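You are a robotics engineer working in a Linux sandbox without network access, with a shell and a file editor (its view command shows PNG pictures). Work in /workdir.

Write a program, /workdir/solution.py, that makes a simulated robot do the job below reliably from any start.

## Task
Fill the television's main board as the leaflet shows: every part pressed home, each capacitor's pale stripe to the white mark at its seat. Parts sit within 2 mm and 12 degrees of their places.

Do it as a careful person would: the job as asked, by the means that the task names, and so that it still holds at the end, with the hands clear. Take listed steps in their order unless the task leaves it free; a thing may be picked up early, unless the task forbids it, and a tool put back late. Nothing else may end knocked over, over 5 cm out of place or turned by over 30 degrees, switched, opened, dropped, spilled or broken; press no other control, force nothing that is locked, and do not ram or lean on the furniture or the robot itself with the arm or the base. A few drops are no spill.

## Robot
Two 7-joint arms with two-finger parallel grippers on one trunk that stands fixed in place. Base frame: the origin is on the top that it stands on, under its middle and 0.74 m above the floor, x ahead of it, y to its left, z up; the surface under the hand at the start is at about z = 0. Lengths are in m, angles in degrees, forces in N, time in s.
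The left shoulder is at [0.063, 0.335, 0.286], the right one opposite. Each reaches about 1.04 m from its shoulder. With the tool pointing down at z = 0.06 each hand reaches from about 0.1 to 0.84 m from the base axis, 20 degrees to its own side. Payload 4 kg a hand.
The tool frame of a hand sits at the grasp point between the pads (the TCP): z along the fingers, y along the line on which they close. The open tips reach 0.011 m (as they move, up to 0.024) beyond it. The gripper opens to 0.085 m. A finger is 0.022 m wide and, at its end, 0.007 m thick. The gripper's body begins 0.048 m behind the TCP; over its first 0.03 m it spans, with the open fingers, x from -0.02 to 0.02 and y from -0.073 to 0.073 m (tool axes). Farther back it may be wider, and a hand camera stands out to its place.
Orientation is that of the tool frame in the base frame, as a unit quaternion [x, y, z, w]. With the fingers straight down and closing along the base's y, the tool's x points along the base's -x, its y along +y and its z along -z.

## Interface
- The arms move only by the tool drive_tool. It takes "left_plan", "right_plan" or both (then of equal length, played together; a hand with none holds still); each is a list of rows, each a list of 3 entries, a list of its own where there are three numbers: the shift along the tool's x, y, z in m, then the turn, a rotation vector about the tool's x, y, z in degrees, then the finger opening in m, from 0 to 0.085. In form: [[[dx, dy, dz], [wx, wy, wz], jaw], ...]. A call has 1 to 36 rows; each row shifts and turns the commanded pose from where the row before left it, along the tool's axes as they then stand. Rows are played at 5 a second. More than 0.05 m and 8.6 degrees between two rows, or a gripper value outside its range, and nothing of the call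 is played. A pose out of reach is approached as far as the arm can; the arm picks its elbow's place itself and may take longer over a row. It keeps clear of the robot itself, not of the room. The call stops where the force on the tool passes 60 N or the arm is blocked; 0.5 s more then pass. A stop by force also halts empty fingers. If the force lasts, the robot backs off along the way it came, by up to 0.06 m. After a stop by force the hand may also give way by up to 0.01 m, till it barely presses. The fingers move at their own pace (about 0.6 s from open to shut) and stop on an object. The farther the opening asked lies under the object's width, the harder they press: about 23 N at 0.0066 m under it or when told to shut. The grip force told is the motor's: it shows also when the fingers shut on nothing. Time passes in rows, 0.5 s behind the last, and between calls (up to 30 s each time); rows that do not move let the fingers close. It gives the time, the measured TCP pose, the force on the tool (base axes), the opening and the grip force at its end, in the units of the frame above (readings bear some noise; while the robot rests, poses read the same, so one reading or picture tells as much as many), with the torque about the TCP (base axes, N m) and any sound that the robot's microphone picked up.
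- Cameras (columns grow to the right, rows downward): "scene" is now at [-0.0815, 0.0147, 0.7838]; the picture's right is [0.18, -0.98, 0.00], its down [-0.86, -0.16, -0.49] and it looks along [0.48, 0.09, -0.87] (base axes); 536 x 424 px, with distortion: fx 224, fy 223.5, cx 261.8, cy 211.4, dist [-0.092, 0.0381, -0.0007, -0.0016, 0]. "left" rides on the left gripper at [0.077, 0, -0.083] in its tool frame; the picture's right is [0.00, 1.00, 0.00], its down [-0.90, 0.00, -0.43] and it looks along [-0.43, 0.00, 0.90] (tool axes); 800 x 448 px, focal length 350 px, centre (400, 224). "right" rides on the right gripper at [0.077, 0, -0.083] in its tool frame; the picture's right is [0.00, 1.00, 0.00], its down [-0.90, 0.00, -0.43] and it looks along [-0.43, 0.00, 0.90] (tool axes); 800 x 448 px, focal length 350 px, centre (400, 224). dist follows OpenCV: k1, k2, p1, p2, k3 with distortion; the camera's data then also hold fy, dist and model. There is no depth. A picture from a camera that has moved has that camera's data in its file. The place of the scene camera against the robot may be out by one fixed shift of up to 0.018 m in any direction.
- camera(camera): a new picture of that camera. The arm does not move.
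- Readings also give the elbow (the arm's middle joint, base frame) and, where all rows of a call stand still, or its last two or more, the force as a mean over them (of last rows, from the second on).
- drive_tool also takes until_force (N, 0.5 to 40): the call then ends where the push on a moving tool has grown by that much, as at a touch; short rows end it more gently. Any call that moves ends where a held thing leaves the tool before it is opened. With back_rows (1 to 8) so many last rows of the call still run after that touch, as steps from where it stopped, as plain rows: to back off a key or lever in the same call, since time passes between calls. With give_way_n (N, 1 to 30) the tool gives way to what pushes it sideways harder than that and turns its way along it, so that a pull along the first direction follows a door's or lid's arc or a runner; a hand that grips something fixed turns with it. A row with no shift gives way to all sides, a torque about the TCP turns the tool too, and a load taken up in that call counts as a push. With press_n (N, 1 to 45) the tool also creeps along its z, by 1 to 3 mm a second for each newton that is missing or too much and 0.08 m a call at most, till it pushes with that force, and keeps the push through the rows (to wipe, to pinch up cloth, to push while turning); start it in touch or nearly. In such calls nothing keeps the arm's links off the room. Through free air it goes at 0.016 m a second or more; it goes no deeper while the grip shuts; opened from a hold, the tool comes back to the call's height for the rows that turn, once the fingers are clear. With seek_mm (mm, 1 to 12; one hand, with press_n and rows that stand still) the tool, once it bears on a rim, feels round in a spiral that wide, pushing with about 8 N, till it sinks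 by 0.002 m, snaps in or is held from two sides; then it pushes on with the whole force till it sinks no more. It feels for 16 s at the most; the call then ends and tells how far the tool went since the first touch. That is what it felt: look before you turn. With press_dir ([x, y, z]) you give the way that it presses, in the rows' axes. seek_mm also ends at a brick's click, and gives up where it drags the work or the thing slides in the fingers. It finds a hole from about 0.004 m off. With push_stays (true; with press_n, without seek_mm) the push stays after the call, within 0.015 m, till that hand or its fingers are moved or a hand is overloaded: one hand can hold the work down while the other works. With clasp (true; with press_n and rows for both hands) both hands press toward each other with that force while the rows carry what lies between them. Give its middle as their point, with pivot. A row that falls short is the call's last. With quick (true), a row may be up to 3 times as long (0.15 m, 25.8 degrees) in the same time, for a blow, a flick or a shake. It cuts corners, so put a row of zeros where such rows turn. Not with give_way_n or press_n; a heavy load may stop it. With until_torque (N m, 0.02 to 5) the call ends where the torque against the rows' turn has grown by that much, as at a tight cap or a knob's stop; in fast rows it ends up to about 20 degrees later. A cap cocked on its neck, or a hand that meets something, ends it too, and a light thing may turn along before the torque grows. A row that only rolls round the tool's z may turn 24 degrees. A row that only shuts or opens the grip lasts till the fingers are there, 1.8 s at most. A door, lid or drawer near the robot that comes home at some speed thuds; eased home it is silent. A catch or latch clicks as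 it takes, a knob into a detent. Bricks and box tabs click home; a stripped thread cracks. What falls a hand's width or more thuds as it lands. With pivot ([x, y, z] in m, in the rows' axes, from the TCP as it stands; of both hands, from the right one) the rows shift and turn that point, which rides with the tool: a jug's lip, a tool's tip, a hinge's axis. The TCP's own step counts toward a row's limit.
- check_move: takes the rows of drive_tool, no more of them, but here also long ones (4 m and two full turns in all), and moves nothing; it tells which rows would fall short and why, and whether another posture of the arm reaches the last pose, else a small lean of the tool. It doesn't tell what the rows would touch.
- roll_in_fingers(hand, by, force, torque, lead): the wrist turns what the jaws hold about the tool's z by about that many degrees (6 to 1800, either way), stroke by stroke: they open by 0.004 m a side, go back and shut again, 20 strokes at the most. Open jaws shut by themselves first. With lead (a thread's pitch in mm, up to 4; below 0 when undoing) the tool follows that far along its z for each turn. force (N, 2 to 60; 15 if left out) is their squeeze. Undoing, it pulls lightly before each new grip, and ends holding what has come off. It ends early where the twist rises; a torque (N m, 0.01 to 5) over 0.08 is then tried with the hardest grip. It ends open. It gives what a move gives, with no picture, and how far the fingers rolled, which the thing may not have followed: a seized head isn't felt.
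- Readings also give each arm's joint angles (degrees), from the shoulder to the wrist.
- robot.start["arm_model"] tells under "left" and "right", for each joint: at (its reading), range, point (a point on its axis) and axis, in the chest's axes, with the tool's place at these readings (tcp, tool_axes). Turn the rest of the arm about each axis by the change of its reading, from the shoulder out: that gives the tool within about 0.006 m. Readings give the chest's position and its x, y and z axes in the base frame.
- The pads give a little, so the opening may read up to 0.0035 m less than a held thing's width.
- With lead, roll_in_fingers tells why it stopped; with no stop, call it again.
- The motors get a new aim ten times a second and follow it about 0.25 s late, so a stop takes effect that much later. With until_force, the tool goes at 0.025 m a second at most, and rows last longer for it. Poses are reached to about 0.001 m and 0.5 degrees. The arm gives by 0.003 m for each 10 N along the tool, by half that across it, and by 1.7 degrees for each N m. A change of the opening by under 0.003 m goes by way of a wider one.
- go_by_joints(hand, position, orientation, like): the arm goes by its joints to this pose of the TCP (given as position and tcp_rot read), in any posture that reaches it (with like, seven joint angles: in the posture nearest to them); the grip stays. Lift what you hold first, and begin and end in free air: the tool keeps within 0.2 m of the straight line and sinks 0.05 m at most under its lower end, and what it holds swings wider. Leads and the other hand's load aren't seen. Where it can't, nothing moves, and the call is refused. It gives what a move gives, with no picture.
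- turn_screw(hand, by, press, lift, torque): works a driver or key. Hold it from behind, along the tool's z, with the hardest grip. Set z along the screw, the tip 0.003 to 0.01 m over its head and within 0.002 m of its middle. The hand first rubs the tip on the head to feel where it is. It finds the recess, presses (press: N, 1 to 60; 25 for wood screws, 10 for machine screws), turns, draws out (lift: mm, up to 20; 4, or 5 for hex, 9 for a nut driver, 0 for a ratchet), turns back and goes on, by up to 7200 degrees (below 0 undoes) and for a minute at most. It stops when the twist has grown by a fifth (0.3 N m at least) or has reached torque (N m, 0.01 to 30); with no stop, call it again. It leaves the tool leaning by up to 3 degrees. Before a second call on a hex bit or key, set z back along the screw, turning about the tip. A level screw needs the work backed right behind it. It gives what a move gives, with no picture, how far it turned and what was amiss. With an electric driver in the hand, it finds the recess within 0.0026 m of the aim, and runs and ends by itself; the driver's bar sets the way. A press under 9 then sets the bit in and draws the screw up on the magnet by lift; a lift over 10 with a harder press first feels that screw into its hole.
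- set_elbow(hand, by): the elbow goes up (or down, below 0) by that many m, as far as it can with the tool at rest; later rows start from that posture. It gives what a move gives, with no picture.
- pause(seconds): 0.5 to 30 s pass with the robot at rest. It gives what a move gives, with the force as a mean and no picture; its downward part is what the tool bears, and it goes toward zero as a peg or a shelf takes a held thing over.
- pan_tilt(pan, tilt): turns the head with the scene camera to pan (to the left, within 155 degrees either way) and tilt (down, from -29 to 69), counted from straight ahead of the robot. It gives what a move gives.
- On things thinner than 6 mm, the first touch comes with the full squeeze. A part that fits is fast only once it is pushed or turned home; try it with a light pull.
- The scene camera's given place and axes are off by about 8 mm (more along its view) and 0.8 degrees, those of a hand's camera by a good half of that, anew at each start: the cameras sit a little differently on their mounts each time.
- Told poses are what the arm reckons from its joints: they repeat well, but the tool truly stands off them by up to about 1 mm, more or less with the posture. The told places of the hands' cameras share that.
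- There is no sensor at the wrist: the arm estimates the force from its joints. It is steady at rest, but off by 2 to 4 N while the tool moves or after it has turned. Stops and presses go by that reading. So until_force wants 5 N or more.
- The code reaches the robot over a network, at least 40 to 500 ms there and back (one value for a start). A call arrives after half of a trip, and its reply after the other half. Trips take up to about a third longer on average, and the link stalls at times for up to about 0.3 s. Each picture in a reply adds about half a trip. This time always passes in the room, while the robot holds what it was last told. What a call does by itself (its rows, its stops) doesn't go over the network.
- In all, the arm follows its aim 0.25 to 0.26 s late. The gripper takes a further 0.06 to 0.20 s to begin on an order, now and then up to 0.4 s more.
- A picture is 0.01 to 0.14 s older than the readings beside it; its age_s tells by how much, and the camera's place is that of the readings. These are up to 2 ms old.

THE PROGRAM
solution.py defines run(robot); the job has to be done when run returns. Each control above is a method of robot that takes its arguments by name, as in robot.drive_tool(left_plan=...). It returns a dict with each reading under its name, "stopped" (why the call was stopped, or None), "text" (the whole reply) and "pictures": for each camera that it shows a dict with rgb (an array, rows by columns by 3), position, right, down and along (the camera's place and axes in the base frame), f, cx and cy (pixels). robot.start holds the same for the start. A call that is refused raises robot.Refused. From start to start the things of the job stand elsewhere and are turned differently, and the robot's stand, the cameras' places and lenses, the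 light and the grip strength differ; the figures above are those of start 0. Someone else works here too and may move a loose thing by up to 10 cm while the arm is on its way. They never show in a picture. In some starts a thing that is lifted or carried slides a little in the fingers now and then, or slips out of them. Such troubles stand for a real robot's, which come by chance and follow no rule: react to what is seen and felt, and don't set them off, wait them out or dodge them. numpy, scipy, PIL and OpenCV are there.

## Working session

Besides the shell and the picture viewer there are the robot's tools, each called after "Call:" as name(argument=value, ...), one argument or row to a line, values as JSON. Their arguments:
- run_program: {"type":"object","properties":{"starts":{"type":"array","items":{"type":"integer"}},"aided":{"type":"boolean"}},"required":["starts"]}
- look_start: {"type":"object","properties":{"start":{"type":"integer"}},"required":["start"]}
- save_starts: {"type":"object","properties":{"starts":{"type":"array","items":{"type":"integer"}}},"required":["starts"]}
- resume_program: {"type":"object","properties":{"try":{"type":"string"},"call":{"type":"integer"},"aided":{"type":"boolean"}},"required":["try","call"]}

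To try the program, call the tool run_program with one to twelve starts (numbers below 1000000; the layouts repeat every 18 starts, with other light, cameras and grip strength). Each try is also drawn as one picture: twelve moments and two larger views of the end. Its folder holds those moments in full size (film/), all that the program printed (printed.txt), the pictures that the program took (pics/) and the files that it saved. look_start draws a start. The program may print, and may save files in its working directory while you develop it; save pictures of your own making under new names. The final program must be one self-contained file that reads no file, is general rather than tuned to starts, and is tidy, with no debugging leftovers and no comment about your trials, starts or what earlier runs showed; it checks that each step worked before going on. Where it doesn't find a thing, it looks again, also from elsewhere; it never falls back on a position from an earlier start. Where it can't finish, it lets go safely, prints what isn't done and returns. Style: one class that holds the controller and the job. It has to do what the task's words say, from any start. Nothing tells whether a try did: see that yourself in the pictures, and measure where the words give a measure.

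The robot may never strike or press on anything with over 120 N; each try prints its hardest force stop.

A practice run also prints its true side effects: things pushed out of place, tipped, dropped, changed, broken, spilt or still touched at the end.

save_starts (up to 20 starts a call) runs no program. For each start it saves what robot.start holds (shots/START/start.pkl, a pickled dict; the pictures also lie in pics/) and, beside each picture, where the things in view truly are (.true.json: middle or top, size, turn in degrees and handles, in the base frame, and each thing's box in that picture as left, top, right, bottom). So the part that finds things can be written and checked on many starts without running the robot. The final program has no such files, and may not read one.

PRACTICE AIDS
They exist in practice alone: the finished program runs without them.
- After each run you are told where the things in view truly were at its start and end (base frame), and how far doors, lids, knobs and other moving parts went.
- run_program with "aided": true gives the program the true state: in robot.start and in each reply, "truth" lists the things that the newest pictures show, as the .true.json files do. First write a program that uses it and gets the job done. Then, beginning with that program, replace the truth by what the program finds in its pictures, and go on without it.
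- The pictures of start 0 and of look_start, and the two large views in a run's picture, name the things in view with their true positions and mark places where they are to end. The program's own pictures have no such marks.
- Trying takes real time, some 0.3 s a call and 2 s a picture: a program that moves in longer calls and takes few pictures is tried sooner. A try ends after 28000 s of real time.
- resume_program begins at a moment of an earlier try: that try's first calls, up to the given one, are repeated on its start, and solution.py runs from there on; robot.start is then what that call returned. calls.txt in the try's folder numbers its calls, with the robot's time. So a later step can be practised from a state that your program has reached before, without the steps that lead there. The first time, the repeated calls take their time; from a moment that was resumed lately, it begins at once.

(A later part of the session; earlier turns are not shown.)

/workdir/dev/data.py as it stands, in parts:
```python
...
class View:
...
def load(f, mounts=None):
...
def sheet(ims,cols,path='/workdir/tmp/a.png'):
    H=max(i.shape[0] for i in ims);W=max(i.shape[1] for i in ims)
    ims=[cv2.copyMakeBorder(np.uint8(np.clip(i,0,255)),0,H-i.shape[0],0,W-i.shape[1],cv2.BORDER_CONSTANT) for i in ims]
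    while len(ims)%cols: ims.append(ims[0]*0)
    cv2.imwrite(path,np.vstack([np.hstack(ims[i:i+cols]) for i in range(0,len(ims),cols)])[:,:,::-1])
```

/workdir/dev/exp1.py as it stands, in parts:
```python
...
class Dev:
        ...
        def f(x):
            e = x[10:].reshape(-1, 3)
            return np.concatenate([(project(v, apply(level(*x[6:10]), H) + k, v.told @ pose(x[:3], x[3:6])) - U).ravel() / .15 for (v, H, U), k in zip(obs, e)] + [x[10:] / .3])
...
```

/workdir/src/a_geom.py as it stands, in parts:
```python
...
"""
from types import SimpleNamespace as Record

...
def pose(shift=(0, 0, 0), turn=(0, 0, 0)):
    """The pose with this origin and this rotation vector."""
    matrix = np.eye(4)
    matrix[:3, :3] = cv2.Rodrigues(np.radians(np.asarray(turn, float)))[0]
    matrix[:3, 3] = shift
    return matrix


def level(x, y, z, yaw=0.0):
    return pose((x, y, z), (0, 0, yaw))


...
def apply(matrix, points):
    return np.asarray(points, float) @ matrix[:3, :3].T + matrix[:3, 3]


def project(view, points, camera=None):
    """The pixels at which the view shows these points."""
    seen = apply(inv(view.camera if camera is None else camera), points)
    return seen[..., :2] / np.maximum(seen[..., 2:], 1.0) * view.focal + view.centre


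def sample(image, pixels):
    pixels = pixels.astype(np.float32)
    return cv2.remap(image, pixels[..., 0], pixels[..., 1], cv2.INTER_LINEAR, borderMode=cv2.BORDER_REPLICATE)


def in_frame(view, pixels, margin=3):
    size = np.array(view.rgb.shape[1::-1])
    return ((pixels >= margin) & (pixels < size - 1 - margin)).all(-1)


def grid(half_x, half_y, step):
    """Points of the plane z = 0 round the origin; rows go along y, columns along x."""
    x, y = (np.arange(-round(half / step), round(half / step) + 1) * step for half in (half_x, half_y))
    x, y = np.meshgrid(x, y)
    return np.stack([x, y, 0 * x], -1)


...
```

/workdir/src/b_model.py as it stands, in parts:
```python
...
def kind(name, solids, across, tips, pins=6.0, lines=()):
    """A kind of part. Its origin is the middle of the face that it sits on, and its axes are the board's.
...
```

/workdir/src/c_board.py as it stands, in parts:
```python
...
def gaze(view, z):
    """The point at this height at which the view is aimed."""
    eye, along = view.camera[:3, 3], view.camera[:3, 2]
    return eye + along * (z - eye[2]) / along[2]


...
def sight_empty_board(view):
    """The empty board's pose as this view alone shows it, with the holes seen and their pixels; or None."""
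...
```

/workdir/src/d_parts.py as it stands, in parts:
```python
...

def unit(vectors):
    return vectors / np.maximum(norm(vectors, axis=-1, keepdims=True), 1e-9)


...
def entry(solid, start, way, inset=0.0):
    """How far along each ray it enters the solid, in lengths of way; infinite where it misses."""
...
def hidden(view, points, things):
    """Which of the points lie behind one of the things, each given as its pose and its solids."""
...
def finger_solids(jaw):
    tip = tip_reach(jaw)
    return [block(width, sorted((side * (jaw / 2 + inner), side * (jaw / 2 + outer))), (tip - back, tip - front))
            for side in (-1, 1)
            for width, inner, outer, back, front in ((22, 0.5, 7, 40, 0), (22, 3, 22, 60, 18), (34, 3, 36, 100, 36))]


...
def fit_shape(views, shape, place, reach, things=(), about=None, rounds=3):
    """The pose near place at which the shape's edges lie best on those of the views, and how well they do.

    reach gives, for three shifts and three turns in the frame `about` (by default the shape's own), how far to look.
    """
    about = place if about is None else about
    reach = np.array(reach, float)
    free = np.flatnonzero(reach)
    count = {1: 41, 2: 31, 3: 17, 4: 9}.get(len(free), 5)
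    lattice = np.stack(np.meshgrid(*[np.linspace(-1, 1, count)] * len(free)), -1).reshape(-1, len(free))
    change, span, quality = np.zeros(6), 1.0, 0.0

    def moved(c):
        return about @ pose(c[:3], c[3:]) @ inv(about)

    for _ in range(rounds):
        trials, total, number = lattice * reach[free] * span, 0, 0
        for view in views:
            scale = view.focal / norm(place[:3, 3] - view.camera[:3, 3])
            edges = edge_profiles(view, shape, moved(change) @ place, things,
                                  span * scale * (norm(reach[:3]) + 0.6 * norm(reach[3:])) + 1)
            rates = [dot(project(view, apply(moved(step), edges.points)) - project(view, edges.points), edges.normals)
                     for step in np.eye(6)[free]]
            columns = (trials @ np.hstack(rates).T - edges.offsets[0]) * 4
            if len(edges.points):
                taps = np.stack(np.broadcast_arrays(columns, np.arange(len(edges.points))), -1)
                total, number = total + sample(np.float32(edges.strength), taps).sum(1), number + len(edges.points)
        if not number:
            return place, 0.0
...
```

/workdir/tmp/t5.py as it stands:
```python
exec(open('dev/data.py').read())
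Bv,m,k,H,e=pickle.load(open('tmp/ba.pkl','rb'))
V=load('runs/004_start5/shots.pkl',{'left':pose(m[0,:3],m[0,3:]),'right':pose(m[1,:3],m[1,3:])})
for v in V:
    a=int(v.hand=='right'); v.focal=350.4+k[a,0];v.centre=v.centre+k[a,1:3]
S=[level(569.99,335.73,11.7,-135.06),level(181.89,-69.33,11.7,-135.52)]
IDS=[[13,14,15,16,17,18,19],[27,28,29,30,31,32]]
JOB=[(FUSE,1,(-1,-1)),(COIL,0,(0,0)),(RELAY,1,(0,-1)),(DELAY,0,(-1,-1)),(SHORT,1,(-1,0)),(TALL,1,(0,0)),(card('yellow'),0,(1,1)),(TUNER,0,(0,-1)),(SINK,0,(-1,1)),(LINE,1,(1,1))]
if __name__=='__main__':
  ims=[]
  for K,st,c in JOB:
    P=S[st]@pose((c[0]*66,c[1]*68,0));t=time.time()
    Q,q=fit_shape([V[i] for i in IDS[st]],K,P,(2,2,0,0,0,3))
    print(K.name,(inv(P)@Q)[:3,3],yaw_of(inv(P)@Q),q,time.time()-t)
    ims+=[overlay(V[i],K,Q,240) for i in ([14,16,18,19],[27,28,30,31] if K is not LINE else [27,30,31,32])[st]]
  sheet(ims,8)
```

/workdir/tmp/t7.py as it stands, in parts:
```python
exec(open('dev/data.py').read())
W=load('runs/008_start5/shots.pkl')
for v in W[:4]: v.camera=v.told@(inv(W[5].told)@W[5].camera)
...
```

View /workdir/tmp/a.png

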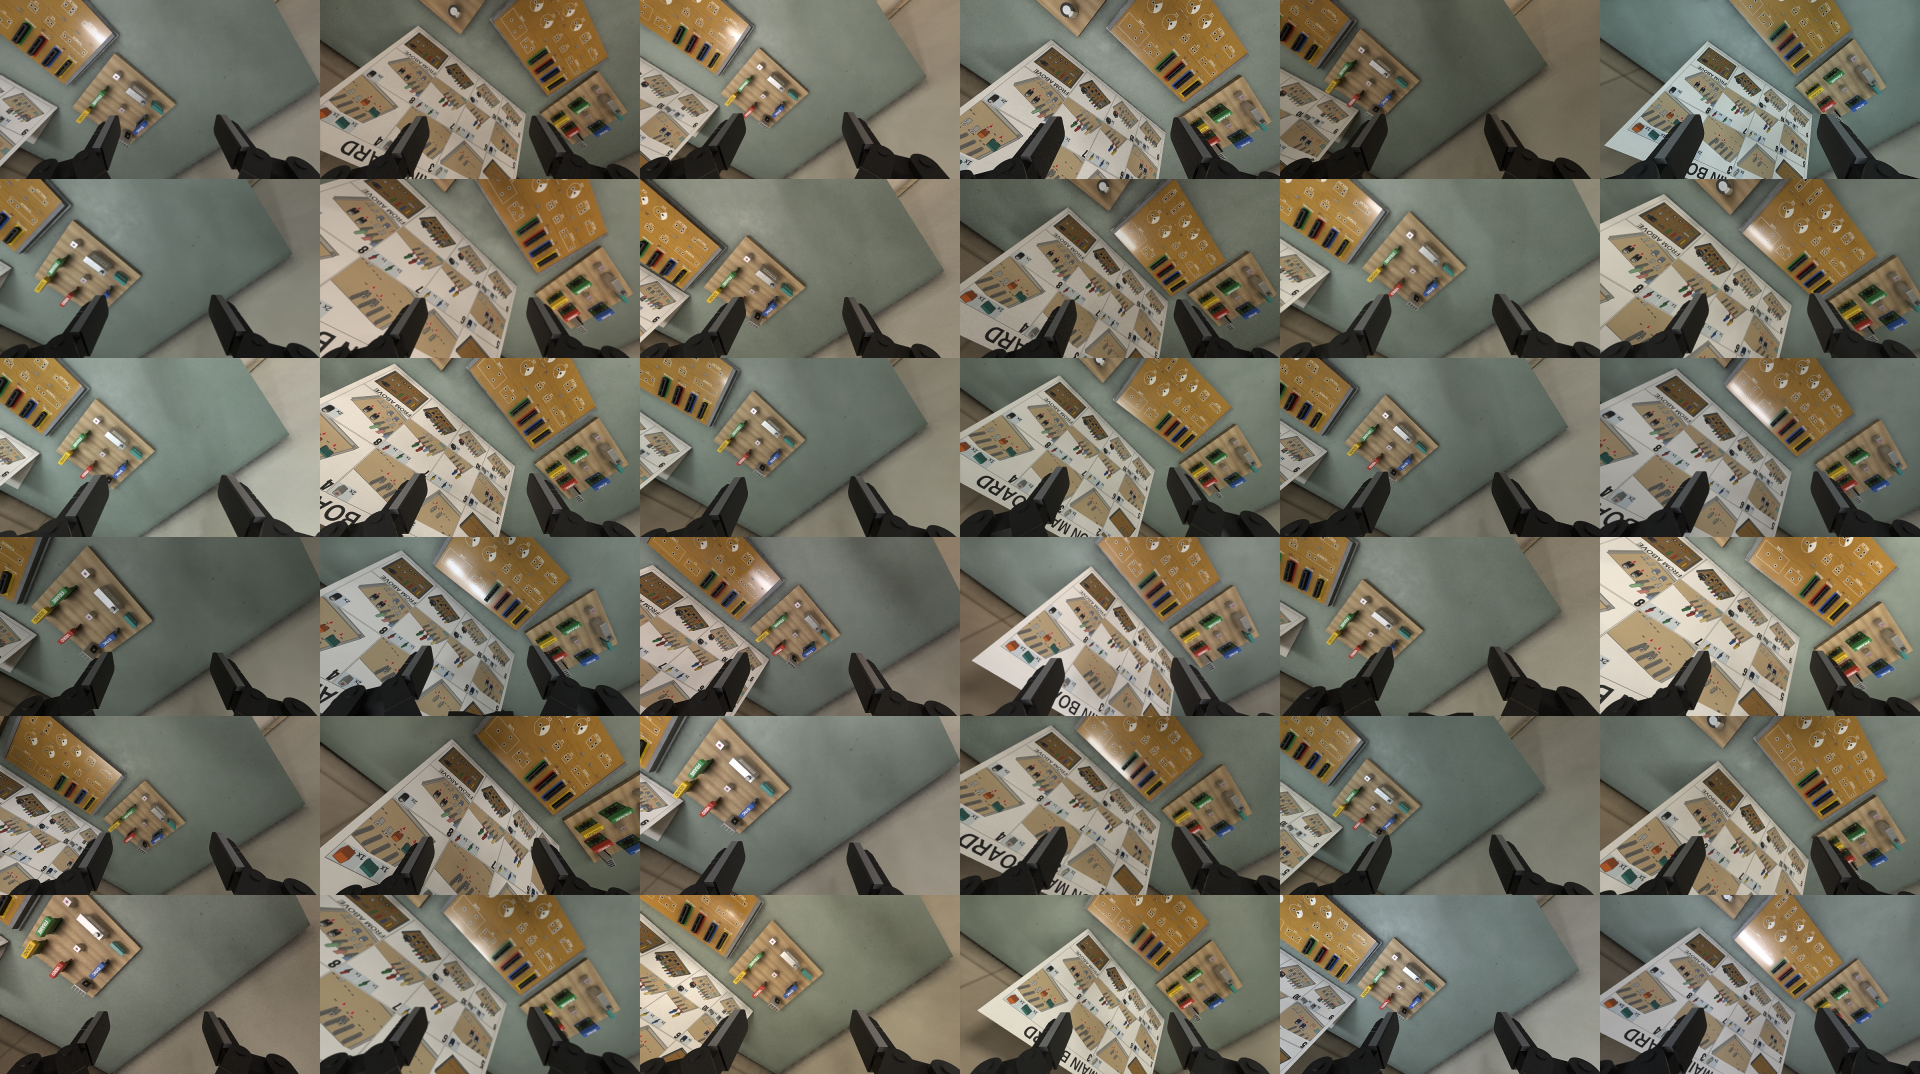

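```bash
cd /workdir && python3 - <<'EOF'
s=open('src/d_parts.py').read()
s=s.replace('''    change, span, quality = np.zeros(6), 1.0, 0.0
''','''    lever = np.radians(norm(apply(inv(about) @ place, corners(shape.solids)), axis=-1).max())
    change, span, quality = np.zeros(6), 1.0, 0.0
''').replace("0.6 * norm(reach[3:])","lever * norm(reach[3:])")
s=s.replace('''def unit(vectors):''','''def corners(solids):
    return np.array([corner for solid in solids for corner in product(*zip(solid.low, solid.high))])


def unit(vectors):''')
s+='''

def wooden_squares(view, z, things):
    """Rough poses of the squares, as large as a stand, that are warmer in colour than what lies round them."""
    step, half = 2.0, STAND[0].high[0]
    points = grid(440, 440, step) + gaze(view, z)
    pixels = project(view, points)
    shown = in_frame(view, pixels) & ~hidden(view, points, [*view.fingers, *things])
    warmth = np.where(shown, sample(view.tone, pixels)[..., 1], np.nan)
    middle, side, found = (np.array(warmth.shape) - 1) / 2, round(half / step), []
    for turn in np.arange(0, 90, 2.0):
        turned, score = cv2.warpAffine(warmth, cv2.getRotationMatrix2D(middle, turn, 1), warmth.shape, borderValue=np.nan), 0
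        for axis, window in ((0, (2 * side, 2)), (1, (2, 2 * side))):
            fall = np.nan_to_num(np.roll(turned, 1, axis) - np.roll(turned, -1, axis))
            fall = cv2.blur(np.clip(fall / 0.12, -1, 1), window)
            score += np.roll(fall, -side, axis) - np.roll(fall, side, axis)
        peaks = (score > 1.5) & (score == cv2.dilate(score, np.ones((side, side))))
        found += [(value, pose(gaze(view, z), (0, 0, turn)) @ level(*(at[::-1] - middle) * step, 0))
                  for value, at in zip(score[peaks], np.argwhere(peaks))]
    return distinct(found, half)


def distinct(scored, distance):
    """The scored poses, best first, without those that lie within this distance of a better one."""
    kept = []
    for _, place in sorted(scored, key=lambda pair: -pair[0]):
        if all(norm((place - other)[:3, 3]) > distance for other in kept):
            kept.append(place)
    return kept


def assembly(solids, members):
    """One shape made of these solids and of the members, each given as its offset and its kind."""
    return Record(lines=(), solids=solids + [Record(**{**vars(solid), "low": solid.low + offset, "high": solid.high + offset})
                                             for offset, member in members for solid in member.solids])
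'''
open('src/d_parts.py','w').write(s)
s=open('src/a_geom.py').read()
s=s.replace("from types import","from itertools import product\nfrom types import")
open('src/a_geom.py','w').write(s)
EOF
cat >> dev/data.py <<'EOF'
def load_start(s):
    d=pickle.load(open(f'/workdir/shots/{s}/start.pkl','rb'));out=[]
    for h in ('left','right'):
        p=d['pictures'][h]
        told = pose(np.array(p['position']) * 1000, Rotation.from_matrix(np.array([p['right'], p['down'], p['along']]).T).as_rotvec(degrees=True))
        tool=pose(np.array(d[h + '_position']) * 1000, Rotation.from_quat(d[h + '_tcp_rot']).as_rotvec(degrees=True))
        out.append(View(rgb8=p['rgb'],told=told,camera=told,focal=p['f'],centre=np.array([p['cx'], p['cy']]) - .5,fingers=[(tool,finger_solids(85))],tool=tool,hand=h))
    return out
EOF
cat > tmp/t9.py <<'EOF'
exec(open('dev/data.py').read())
A=[assembly(STAND,[((*(STAND_PITCH*c),0),k) for k,_,st,c in LEAFLET if st==n]) for n in (0,1)]
res={}
for s in range(18):
  for v in load_start(s):
    t=time.time();f=sight_empty_board(v);t1=time.time()-t;t=time.time()
    Q=wooden_squares(v,12.5,[]);t2=time.time()-t;t=time.time()
    out=[]
    for q in Q[:1]:
        fits=[fit_shape([v],A[n],q@level(0,0,0,90*k),(5,5,0,0,0,2),rounds=1) for n in (0,1) for k in range(4)]
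        out.append(np.array([f[1] for f in fits]));res[s,v.hand]=fits[out[-1].argmax()][0]
    print(s,v.hand,f and (len(f.holes),f.board[:3,3].round()),[q[:2,3].round() for q in Q],out,'%.1f %.1f %.1f'%(t1,t2,time.time()-t))
pickle.dump(res,open('tmp/st0.pkl','wb'))
EOF
python3 tmp/t9.py | sed 's/np.float64//g; s/array//g'
```

```text
0 left (11, ([346., 177.,  14.])) [([575., 341.])] [([0.3 , 0.32, 0.45, 0.31, 0.34, 0.33, 0.31, 0.33], dtype=float32)] 0.3 0.4 0.4
0 right (25, ([340., 171.,  20.])) [([361., 204.]), ([569., 322.])] [([0.28, 0.32, 0.3 , 0.29, 0.3 , 0.34, 0.33, 0.31], dtype=float32)] 0.3 0.3 0.4
1 left (16, ([346., 149.,  16.])) [([573., 333.]), ([361., 177.])] [([0.39, 0.37, 0.58, 0.36, 0.42, 0.42, 0.37, 0.4 ], dtype=float32)] 0.3 0.3 0.3
1 right (24, ([339., 156.,  26.])) [([363., 195.]), ([567., 332.])] [([0.26, 0.3 , 0.29, 0.27, 0.27, 0.3 , 0.31, 0.29], dtype=float32)] 0.3 0.3 0.3
2 left None [([498., 265.])] [([0.37, 0.37, 0.59, 0.35, 0.42, 0.4 , 0.37, 0.41], dtype=float32)] 0.1 0.3 0.4
2 right None [([483., 270.]), ([300., 124.])] [([0.35, 0.33, 0.48, 0.33, 0.38, 0.35, 0.37, 0.33], dtype=float32)] 0.1 0.3 0.4
3 left None [([543., 288.])] [([0.32, 0.31, 0.55, 0.34, 0.36, 0.35, 0.34, 0.38], dtype=float32)] 0.1 0.3 0.3
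3 right (20, ([308., 120.,  19.])) [([330., 150.]), ([540., 277.])] [([0.28, 0.3 , 0.28, 0.25, 0.3 , 0.34, 0.33, 0.3 ], dtype=float32)] 0.3 0.3 0.4
4 left (14, ([414., 107.,  16.])) [([572., 337.]), ([446., 120.])] [([0.36, 0.37, 0.56, 0.38, 0.4 , 0.41, 0.34, 0.39], dtype=float32)] 0.3 0.3 0.4
4 right (30, ([412., 116.,  19.])) [([396.,  89.]), ([565., 335.])] [([0.31, 0.31, 0.29, 0.31, 0.32, 0.35, 0.34, 0.33], dtype=float32)] 0.3 0.3 0.4
5 left (13, ([393., 117.,  20.])) [([571., 340.]), ([410., 142.])] [([0.36, 0.34, 0.53, 0.34, 0.38, 0.37, 0.34, 0.36], dtype=float32)] 0.3 0.4 0.5
5 right (29, ([388., 114.,  17.])) [([361., 100.])] [([0.28, 0.28, 0.26, 0.27, 0.31, 0.32, 0.33, 0.31], dtype=float32)] 0.3 0.4 0.5
6 left None [([531., 305.])] [([0.3 , 0.32, 0.47, 0.3 , 0.35, 0.34, 0.32, 0.35], dtype=float32)] 0.1 0.3 0.4
6 right (22, ([316., 118.,  19.])) [([527., 294.]), ([336., 151.])] [([0.38, 0.3 , 0.59, 0.31, 0.37, 0.35, 0.38, 0.32], dtype=float32)] 0.3 0.4 0.6
7 left None [([572., 333.]), ([381., 153.])] [([0.4 , 0.37, 0.56, 0.36, 0.42, 0.39, 0.36, 0.38], dtype=float32)] 0.1 0.3 0.4
7 right (27, ([358., 132.,  15.])) [([557., 324.]), ([369., 165.])] [([0.39, 0.31, 0.57, 0.28, 0.36, 0.36, 0.39, 0.33], dtype=float32)] 0.3 0.3 0.4
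8 left None [([539., 301.])] [([0.39, 0.38, 0.62, 0.37, 0.45, 0.41, 0.38, 0.42], dtype=float32)] 0.1 0.4 0.5
8 right (25, ([341.,  58.,  20.])) [([534., 292.]), ([360.,  92.])] [([0.38, 0.3 , 0.59, 0.3 , 0.37, 0.34, 0.39, 0.32], dtype=float32)] 0.3 0.3 0.6
9 left None [([513., 257.])] [([0.34, 0.35, 0.55, 0.34, 0.37, 0.36, 0.34, 0.39], dtype=float32)] 0.1 0.4 0.5
9 right (21, ([324.,  27.,  10.])) [([505., 237.]), ([334.,  59.])] [([0.34, 0.3 , 0.48, 0.26, 0.35, 0.32, 0.37, 0.3 ], dtype=float32)] 0.3 0.4 0.4
10 left (21, ([302.,  60.,  17.])) [([505., 256.]), ([321.,  88.])] [([0.44, 0.39, 0.63, 0.39, 0.45, 0.43, 0.41, 0.41], dtype=float32)] 0.3 0.5 0.6
10 right (21, ([302.,  54.,  26.])) [([504., 251.]), ([326.,  91.])] [([0.34, 0.29, 0.5 , 0.29, 0.36, 0.33, 0.35, 0.32], dtype=float32)] 0.3 0.4 0.5
11 left None [([543., 298.])] [([0.32, 0.33, 0.53, 0.33, 0.36, 0.36, 0.34, 0.4 ], dtype=float32)] 0.1 0.3 0.5
11 right (20, ([306., 119.,  18.])) [([319., 155.]), ([537., 282.])] [([0.26, 0.29, 0.26, 0.27, 0.27, 0.32, 0.31, 0.28], dtype=float32)] 0.3 0.4 0.4
12 left (28, ([392., 100.,  17.])) [([575., 322.]), ([362.,  81.])] [([0.41, 0.37, 0.59, 0.4 , 0.44, 0.44, 0.38, 0.4 ], dtype=float32)] 0.3 0.3 0.5
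12 right (22, ([399., 102.,  20.])) [([418., 139.]), ([584., 313.])] [([0.27, 0.3 , 0.28, 0.3 , 0.31, 0.33, 0.32, 0.3 ], dtype=float32)] 0.5 0.4 0.6
13 left None [([517., 243.])] [([0.32, 0.33, 0.53, 0.31, 0.35, 0.35, 0.33, 0.36], dtype=float32)] 0.1 0.4 0.5
13 right (22, ([307.,  21.,  22.])) [([504., 243.]), ([327.,  54.]), ([405., 140.])] [([0.39, 0.32, 0.55, 0.32, 0.37, 0.36, 0.36, 0.34], dtype=float32)] 0.3 0.3 0.6
14 left None [([580., 328.]), ([365., 192.])] [([0.37, 0.39, 0.6 , 0.38, 0.42, 0.4 , 0.37, 0.42], dtype=float32)] 0.2 0.4 0.5
14 right (25, ([343., 167.,  26.])) [([370., 205.]), ([576., 320.])] [([0.23, 0.27, 0.27, 0.25, 0.26, 0.29, 0.29, 0.27], dtype=float32)] 0.3 0.4 0.6
15 left None [([541., 281.])] [([0.34, 0.34, 0.49, 0.32, 0.37, 0.37, 0.34, 0.35], dtype=float32)] 0.1 0.4 0.5
15 right (22, ([325., 100.,  17.])) [([530., 271.]), ([344., 132.])] [([0.37, 0.31, 0.54, 0.28, 0.33, 0.33, 0.39, 0.34], dtype=float32)] 0.3 0.4 0.4
16 left None [([498., 270.]), ([302., 107.])] [([0.4 , 0.39, 0.6 , 0.38, 0.44, 0.4 , 0.39, 0.41], dtype=float32)] 0.1 0.4 0.6
16 right (19, ([293.,  78.,  16.])) [([497., 262.]), ([307., 110.])] [([0.41, 0.33, 0.59, 0.33, 0.4 , 0.39, 0.4 , 0.36], dtype=float32)] 0.3 0.4 0.4
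17 left (20, ([400., 101.,  13.])) [([565., 316.]), ([413., 132.])] [([0.4 , 0.38, 0.59, 0.39, 0.44, 0.42, 0.37, 0.41], dtype=float32)] 0.3 0.4 0.5
17 right (26, ([386.,  96.,  27.])) [([556., 308.]), ([423., 121.])] [([0.37, 0.34, 0.49, 0.33, 0.37, 0.33, 0.39, 0.36], dtype=float32)] 0.3 0.4 0.4
```

```bash
cd /workdir && cat >> src/d_parts.py <<'EOF'


def rays(view, pixels):
    return np.concatenate([(pixels - view.centre) / view.focal, np.ones_like(pixels[..., :1])], -1) @ view.camera[:3, :3].T


def tones_on(view, shape, place, things):
    """For each solid of the shape, the tones of the pixels at which the view should show it."""
    box = project(view, apply(place, corners(shape.solids)))
    pixels = np.stack(np.meshgrid(*np.linspace(box.min(0), box.max(0), 30).T), -1)
    eye, way = view.camera[:3, 3], rays(view, pixels)
    depths = np.array([entry(solid, apply(inv(place), eye), way @ place[:3, :3], 0.05 + solid.fillet / 2) for solid in shape.solids])
    points = eye + way * np.minimum(depths.min(0), 1e4)[..., None]
    shown = np.isfinite(depths.min(0)) & in_frame(view, pixels) & ~hidden(view, points, [*view.fingers, *things])
    tones = sample(view.tone, pixels)
    return [tones[shown & (depths.argmin(0) == i)] for i in range(len(depths))]
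EOF
cat > tmp/t10.py <<'EOF'
__name__='x'
exec(open('tmp/t5.py').read())
res=pickle.load(open('tmp/st0.pkl','rb'))
A=[assembly(STAND,[((*(STAND_PITCH*c),0),k) for k,_,st,c in LEAFLET if st==n]) for n in (0,1)]
cases=[(load_start(s)[0],0,res[s,'left']) for s in range(18)]+[(V[i],1,S[1]) for i in IDS[1]]+[(V[i],0,S[0]) for i in IDS[0]]
import collections
D=collections.defaultdict(list)
for v,n,P in cases:
    P,_=fit_shape([v],A[n],P,(2,2,0,0,0,1),rounds=2)
    wood=np.median(tones_on(v,A[n],P,[])[0],0);D['wood',0].append(wood)
    D['table',0].append(np.median(sample(v.tone,project(v,apply(P,grid(60,10,3)+[0,-135,-12]))).reshape(-1,3),0)-wood)
    for k,_,st,c in LEAFLET:
        if st!=n: continue
        Q,q=fit_shape([v],k,P@level(*(STAND_PITCH*c),0),(2,2,0,0,0,0),rounds=2)
        for i,T in enumerate(tones_on(v,k,Q,[])):
            if len(T)>20: D[k.name,k.solids[i].colour].append(np.median(T,0)-wood)
for k,x in D.items(): print(k,len(x),np.median(x,0),np.std(x,0))
EOF
python3 tmp/t10.py 2>&1 | grep -v Warn
```

```text
('wood', 0) 31 [4.92 0.16 0.37] [0.09 0.02 0.04]
('table', 0) 31 [ 0.04 -0.23 -0.3 ] [0.1  0.04 0.05]
('coil can', 'metal') 50 [ 0.   -0.05 -0.2 ] [0.23 0.04 0.09]
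('coil can', 'pink') 50 [ 0.16  0.22 -0.31] [0.1  0.1  0.01]
('delay line', 'teal') 25 [-0.32 -0.6  -0.46] [0.18 0.08 0.07]
('yellow signal card', 'yellow') 45 [-0.11  0.02  0.55] [0.47 0.06 0.24]
('blue signal card', 'blue') 44 [-0.29 -0.33 -0.81] [0.2  0.13 0.24]
('blue signal card', 'laminate') 17 [-0.71 -0.22 -0.3 ] [0.1  0.04 0.12]
('red signal card', 'red') 42 [-0.25  0.44  0.12] [0.37 0.19 0.1 ]
('red signal card', 'laminate') 10 [-0.79 -0.03  0.04] [0.22 0.11 0.12]
('green signal card', 'green') 42 [-0.14 -0.43 -0.15] [0.55 0.09 0.09]
('heat sink', 'metal') 72 [-0.2  -0.09 -0.2 ] [0.21 0.04 0.07]
('heat sink', 'black') 22 [-1.17 -0.07 -0.16] [0.12 0.02 0.05]
('tuner can', 'metal') 49 [ 0.08 -0.15 -0.29] [0.17 0.04 0.08]
('yellow signal card', 'laminate') 15 [-0.8  -0.12  0.17] [0.17 0.1  0.1 ]
('green signal card', 'laminate') 15 [-0.89 -0.31  0.02] [0.14 0.06 0.03]
('fuse carrier', 'pale') 20 [ 0.1  -0.17 -0.33] [0.16 0.04 0.08]
('relay', 'orange') 5 [-0.27  0.42  0.52] [0.14 0.04 0.14]
('short capacitor', 'navy') 10 [-0.5  -0.13 -0.45] [0.15 0.06 0.16]
('short capacitor', 'pale') 10 [ 0.36 -0.18 -0.38] [0.11 0.01 0.01]
('tall capacitor', 'black') 11 [-0.51 -0.08 -0.15] [0.19 0.05 0.11]
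('tall capacitor', 'pale') 11 [ 0.37 -0.17 -0.36] [0.09 0.01 0.01]
('line transformer', 'black') 18 [-0.85 -0.15 -0.35] [0.1  0.02 0.04]
('line transformer', 'red') 6 [-0.42  0.88  0.23] [0.05 0.03 0.02]
```

```bash
cd /workdir && cat > tmp/t11.py <<'EOF'
exec(open('dev/data.py').read())
W=load('runs/008_start5/shots.pkl')
ims=[]
for i in (0,6,89):
  for X in (11,):
    v=W[i]
    y,z=np.meshgrid(np.arange(0,90,.15),np.arange(40,-60,-.15))
    im=sample(v.rgb,project(v,apply(v.tool,np.stack([0*y+X,y,z],-1))))
    im=np.uint8((im/255)**.5*255).copy()
    for a in range(0,90,10):
        for b in range(-60,41,10): cv2.circle(im,(int(a/.15),int((40-b)/.15)),2 if b else 4,(255,0,255),-1)
    cv2.putText(im,'%.1f'%v.jaw,(500,20),0,.6,(255,0,0),2)
    ims.append(im)
d=pickle.load(open('shots/12/start.pkl','rb'))
for s in (12,10,15):
    d=pickle.load(open(f'shots/{s}/start.pkl','rb'))
    ims.append(cv2.resize(np.uint8((d['pictures']['scene']['rgb'][20:220,100:300]/255)**.6*255),None,fx=3,fy=3,interpolation=cv2.INTER_CUBIC))
sheet(ims,3)
print(d['arm_model']['left'])
EOF
python3 tmp/t11.py; ls runs/008_start5/film
```

```text
{'at': [6.16, 32.47, 38.62, 73.69, -19.76, 80.39, -148.77], 'range': [[-175.0, 175.0], [-126.0, 126.0], [-175.0, 175.0], [2.0, 145.0], [-175.0, 175.0], [-117.0, 117.0], [-175.0, 175.0]], 'point': [[0.06, 0.33, -0.1283], [0.0606, 0.3353, 0.0], [0.1736, 0.3296, 0.1775], [0.2887, 0.3121, 0.3529], [0.4672, 0.4135, 0.3162], [0.5566, 0.4675, 0.2987], [0.5567, 0.4678, 0.1312]], 'axis': [[0.0, 0.0, -1.0], [0.1072, 0.9942, 0.0], [0.5338, -0.0576, 0.8437], [-0.4398, 0.8332, 0.3351], [0.8431, 0.5116, -0.1656], [-0.5185, 0.8551, 0.0018], [0.0002, 0.0023, -1.0]], 'slides': [False, False, False, False, False, False, False], 'tcp': [0.5567, 0.4681, -0.0108], 'tool_axes':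 [[-1.0, -0.0001, -0.0002], [-0.0001, 1.0, 0.0023], [0.0002, 0.0023, -1.0]]}
00_0s.png
01_26s.png
02_49s.png
03_79s.png
04_102s.png
05_131s.png
06_167s.png
07_207s.png
08_261s.png
09_342s.png
10_424s.png
11_518s.png
```

View /workdir/tmp/a.png

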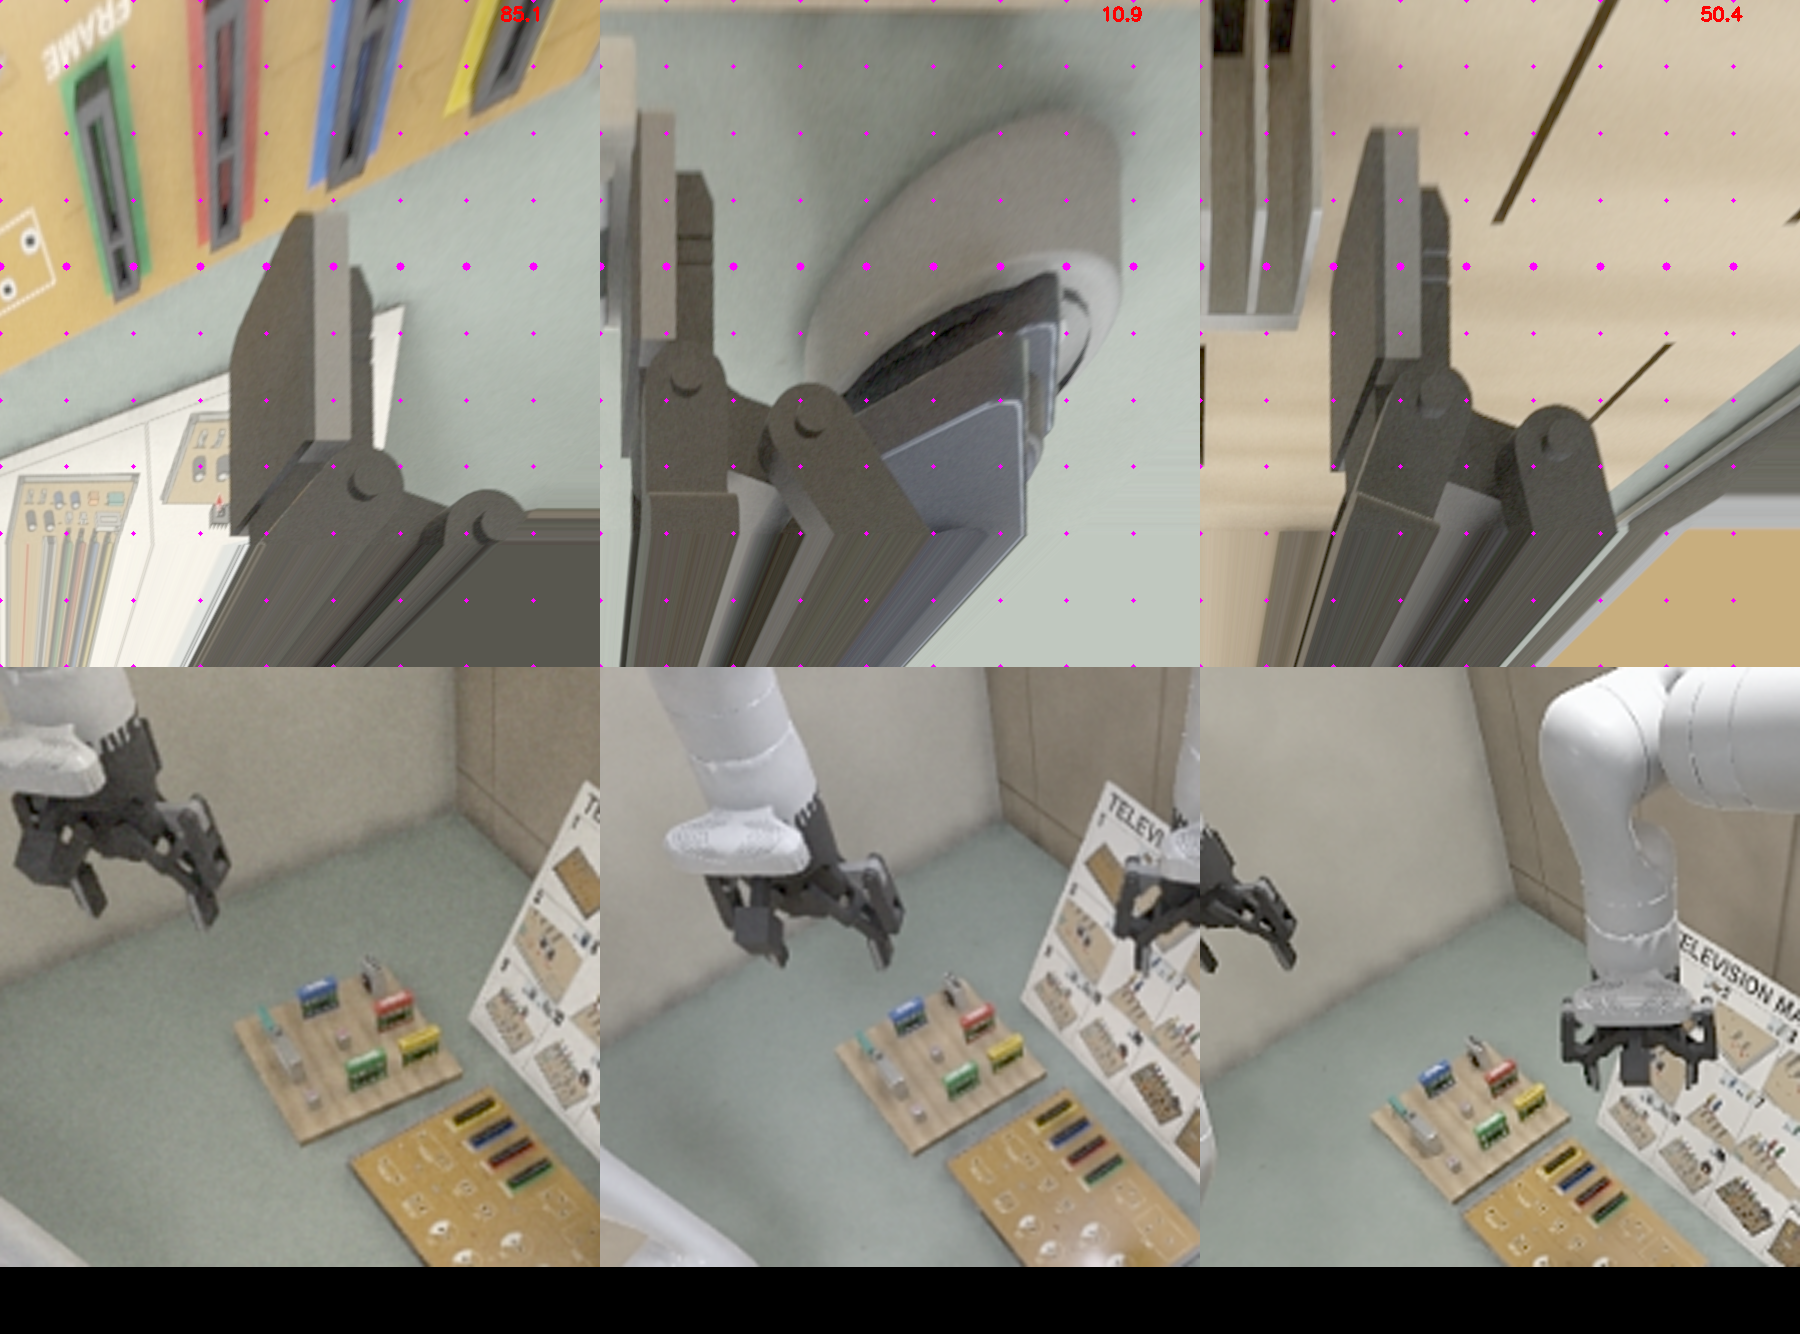

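View /workdir/runs/008_start5/film.png

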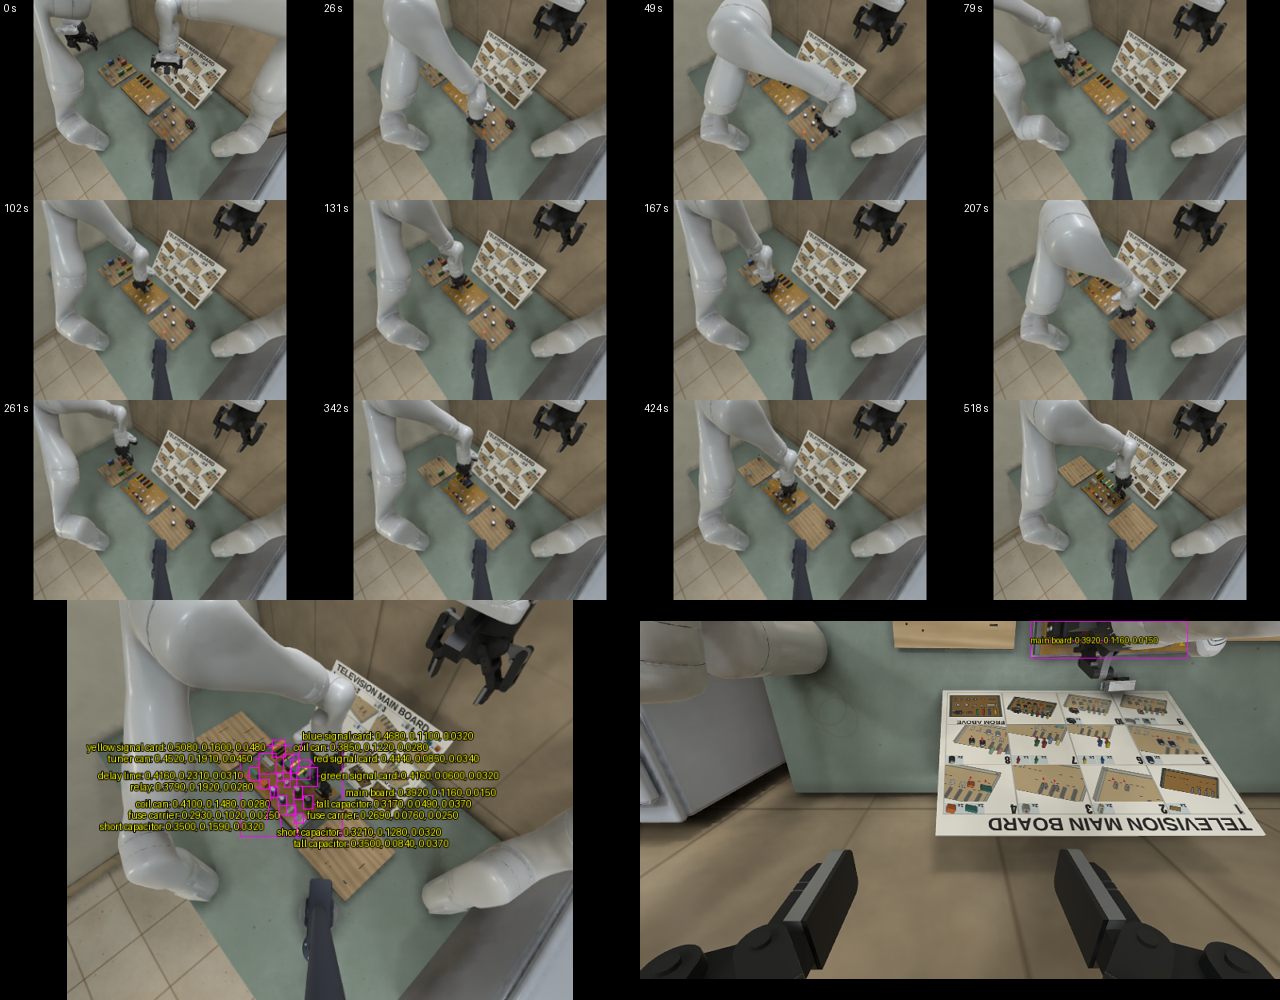

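```bash
cd /workdir && ls runs/008_start5/pics | wc -l; ls runs/008_start5/pics | head -8; df -h . | tail -1; head -20 runs/008_start5/calls.txt | cut -c1-200; grep -h -i -m6 "reach\|short" runs/00[567]*/printed.txt | cut -c1-330 | head
```

```text
218
000_left.json
000_left.png
000_right.json
000_right.png
000_scene.json
000_scene.png
004_left.json
004_left.png
/dev/vda        252G  1.8G   80G   3% /
1 3.1 s drive_tool
2 5.8 s drive_tool
3 6.2 s camera
4 9.4 s drive_tool
5 9.8 s camera
6 12.8 s drive_tool
7 13.2 s camera
8 16.6 s drive_tool
9 16.9 s camera
10 19.6 s drive_tool
11 19.9 s camera
12 22.1 s drive_tool
13 24.0 s drive_tool
14 24.3 s camera
15 26.0 s drive_tool
16 27.5 s drive_tool
17 28.9 s drive_tool
18 29.3 s camera
19 31.3 s drive_tool
20 32.9 s drive_tool
-1 0 -45 every row is in reach
-1 0 -135 every row is in reach
-1 0 -225 every row is in reach
-1 0 -315 every row is in reach
0 0 -45 right hand would fall short: row 2 (row 2: the arm would meet the robot's body; short by 0.069 m and 0.0 degrees; no clear posture reaches the last pose from here; it does with the tool turned by [0.0, 15.0, 0.0] degrees about the base axes)
0 0 -135 every row is in reach
-1 0 -135 left hand would fall short: row 1, 2 (row 1: joint 6, 7 at its end (1 is at the shoulder); short by 0.45 m and 44.0 degrees; another posture of the arm reaches the last pose)
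-1 0 -225 left hand would fall short: row 1, 2 (row 1: joint 6, 7 at its end (1 is at the shoulder); short by 0.23 m and 22.0 degrees; another posture of the arm reaches the last pose)
0 0 -135 left hand would fall short: row 1, 2 (row 1: joint 6, 7 at its end (1 is at the shoulder); short by 0.516 m and 45.0 degrees; another posture of the arm reaches the last pose)
0 0 -225 left hand would fall short: row 1, 2 (row 1: joint 6, 7 at its end (1 is at the shoulder); short by 0.33 m and 29.0 degrees; another posture of the arm reaches the last pose)
```

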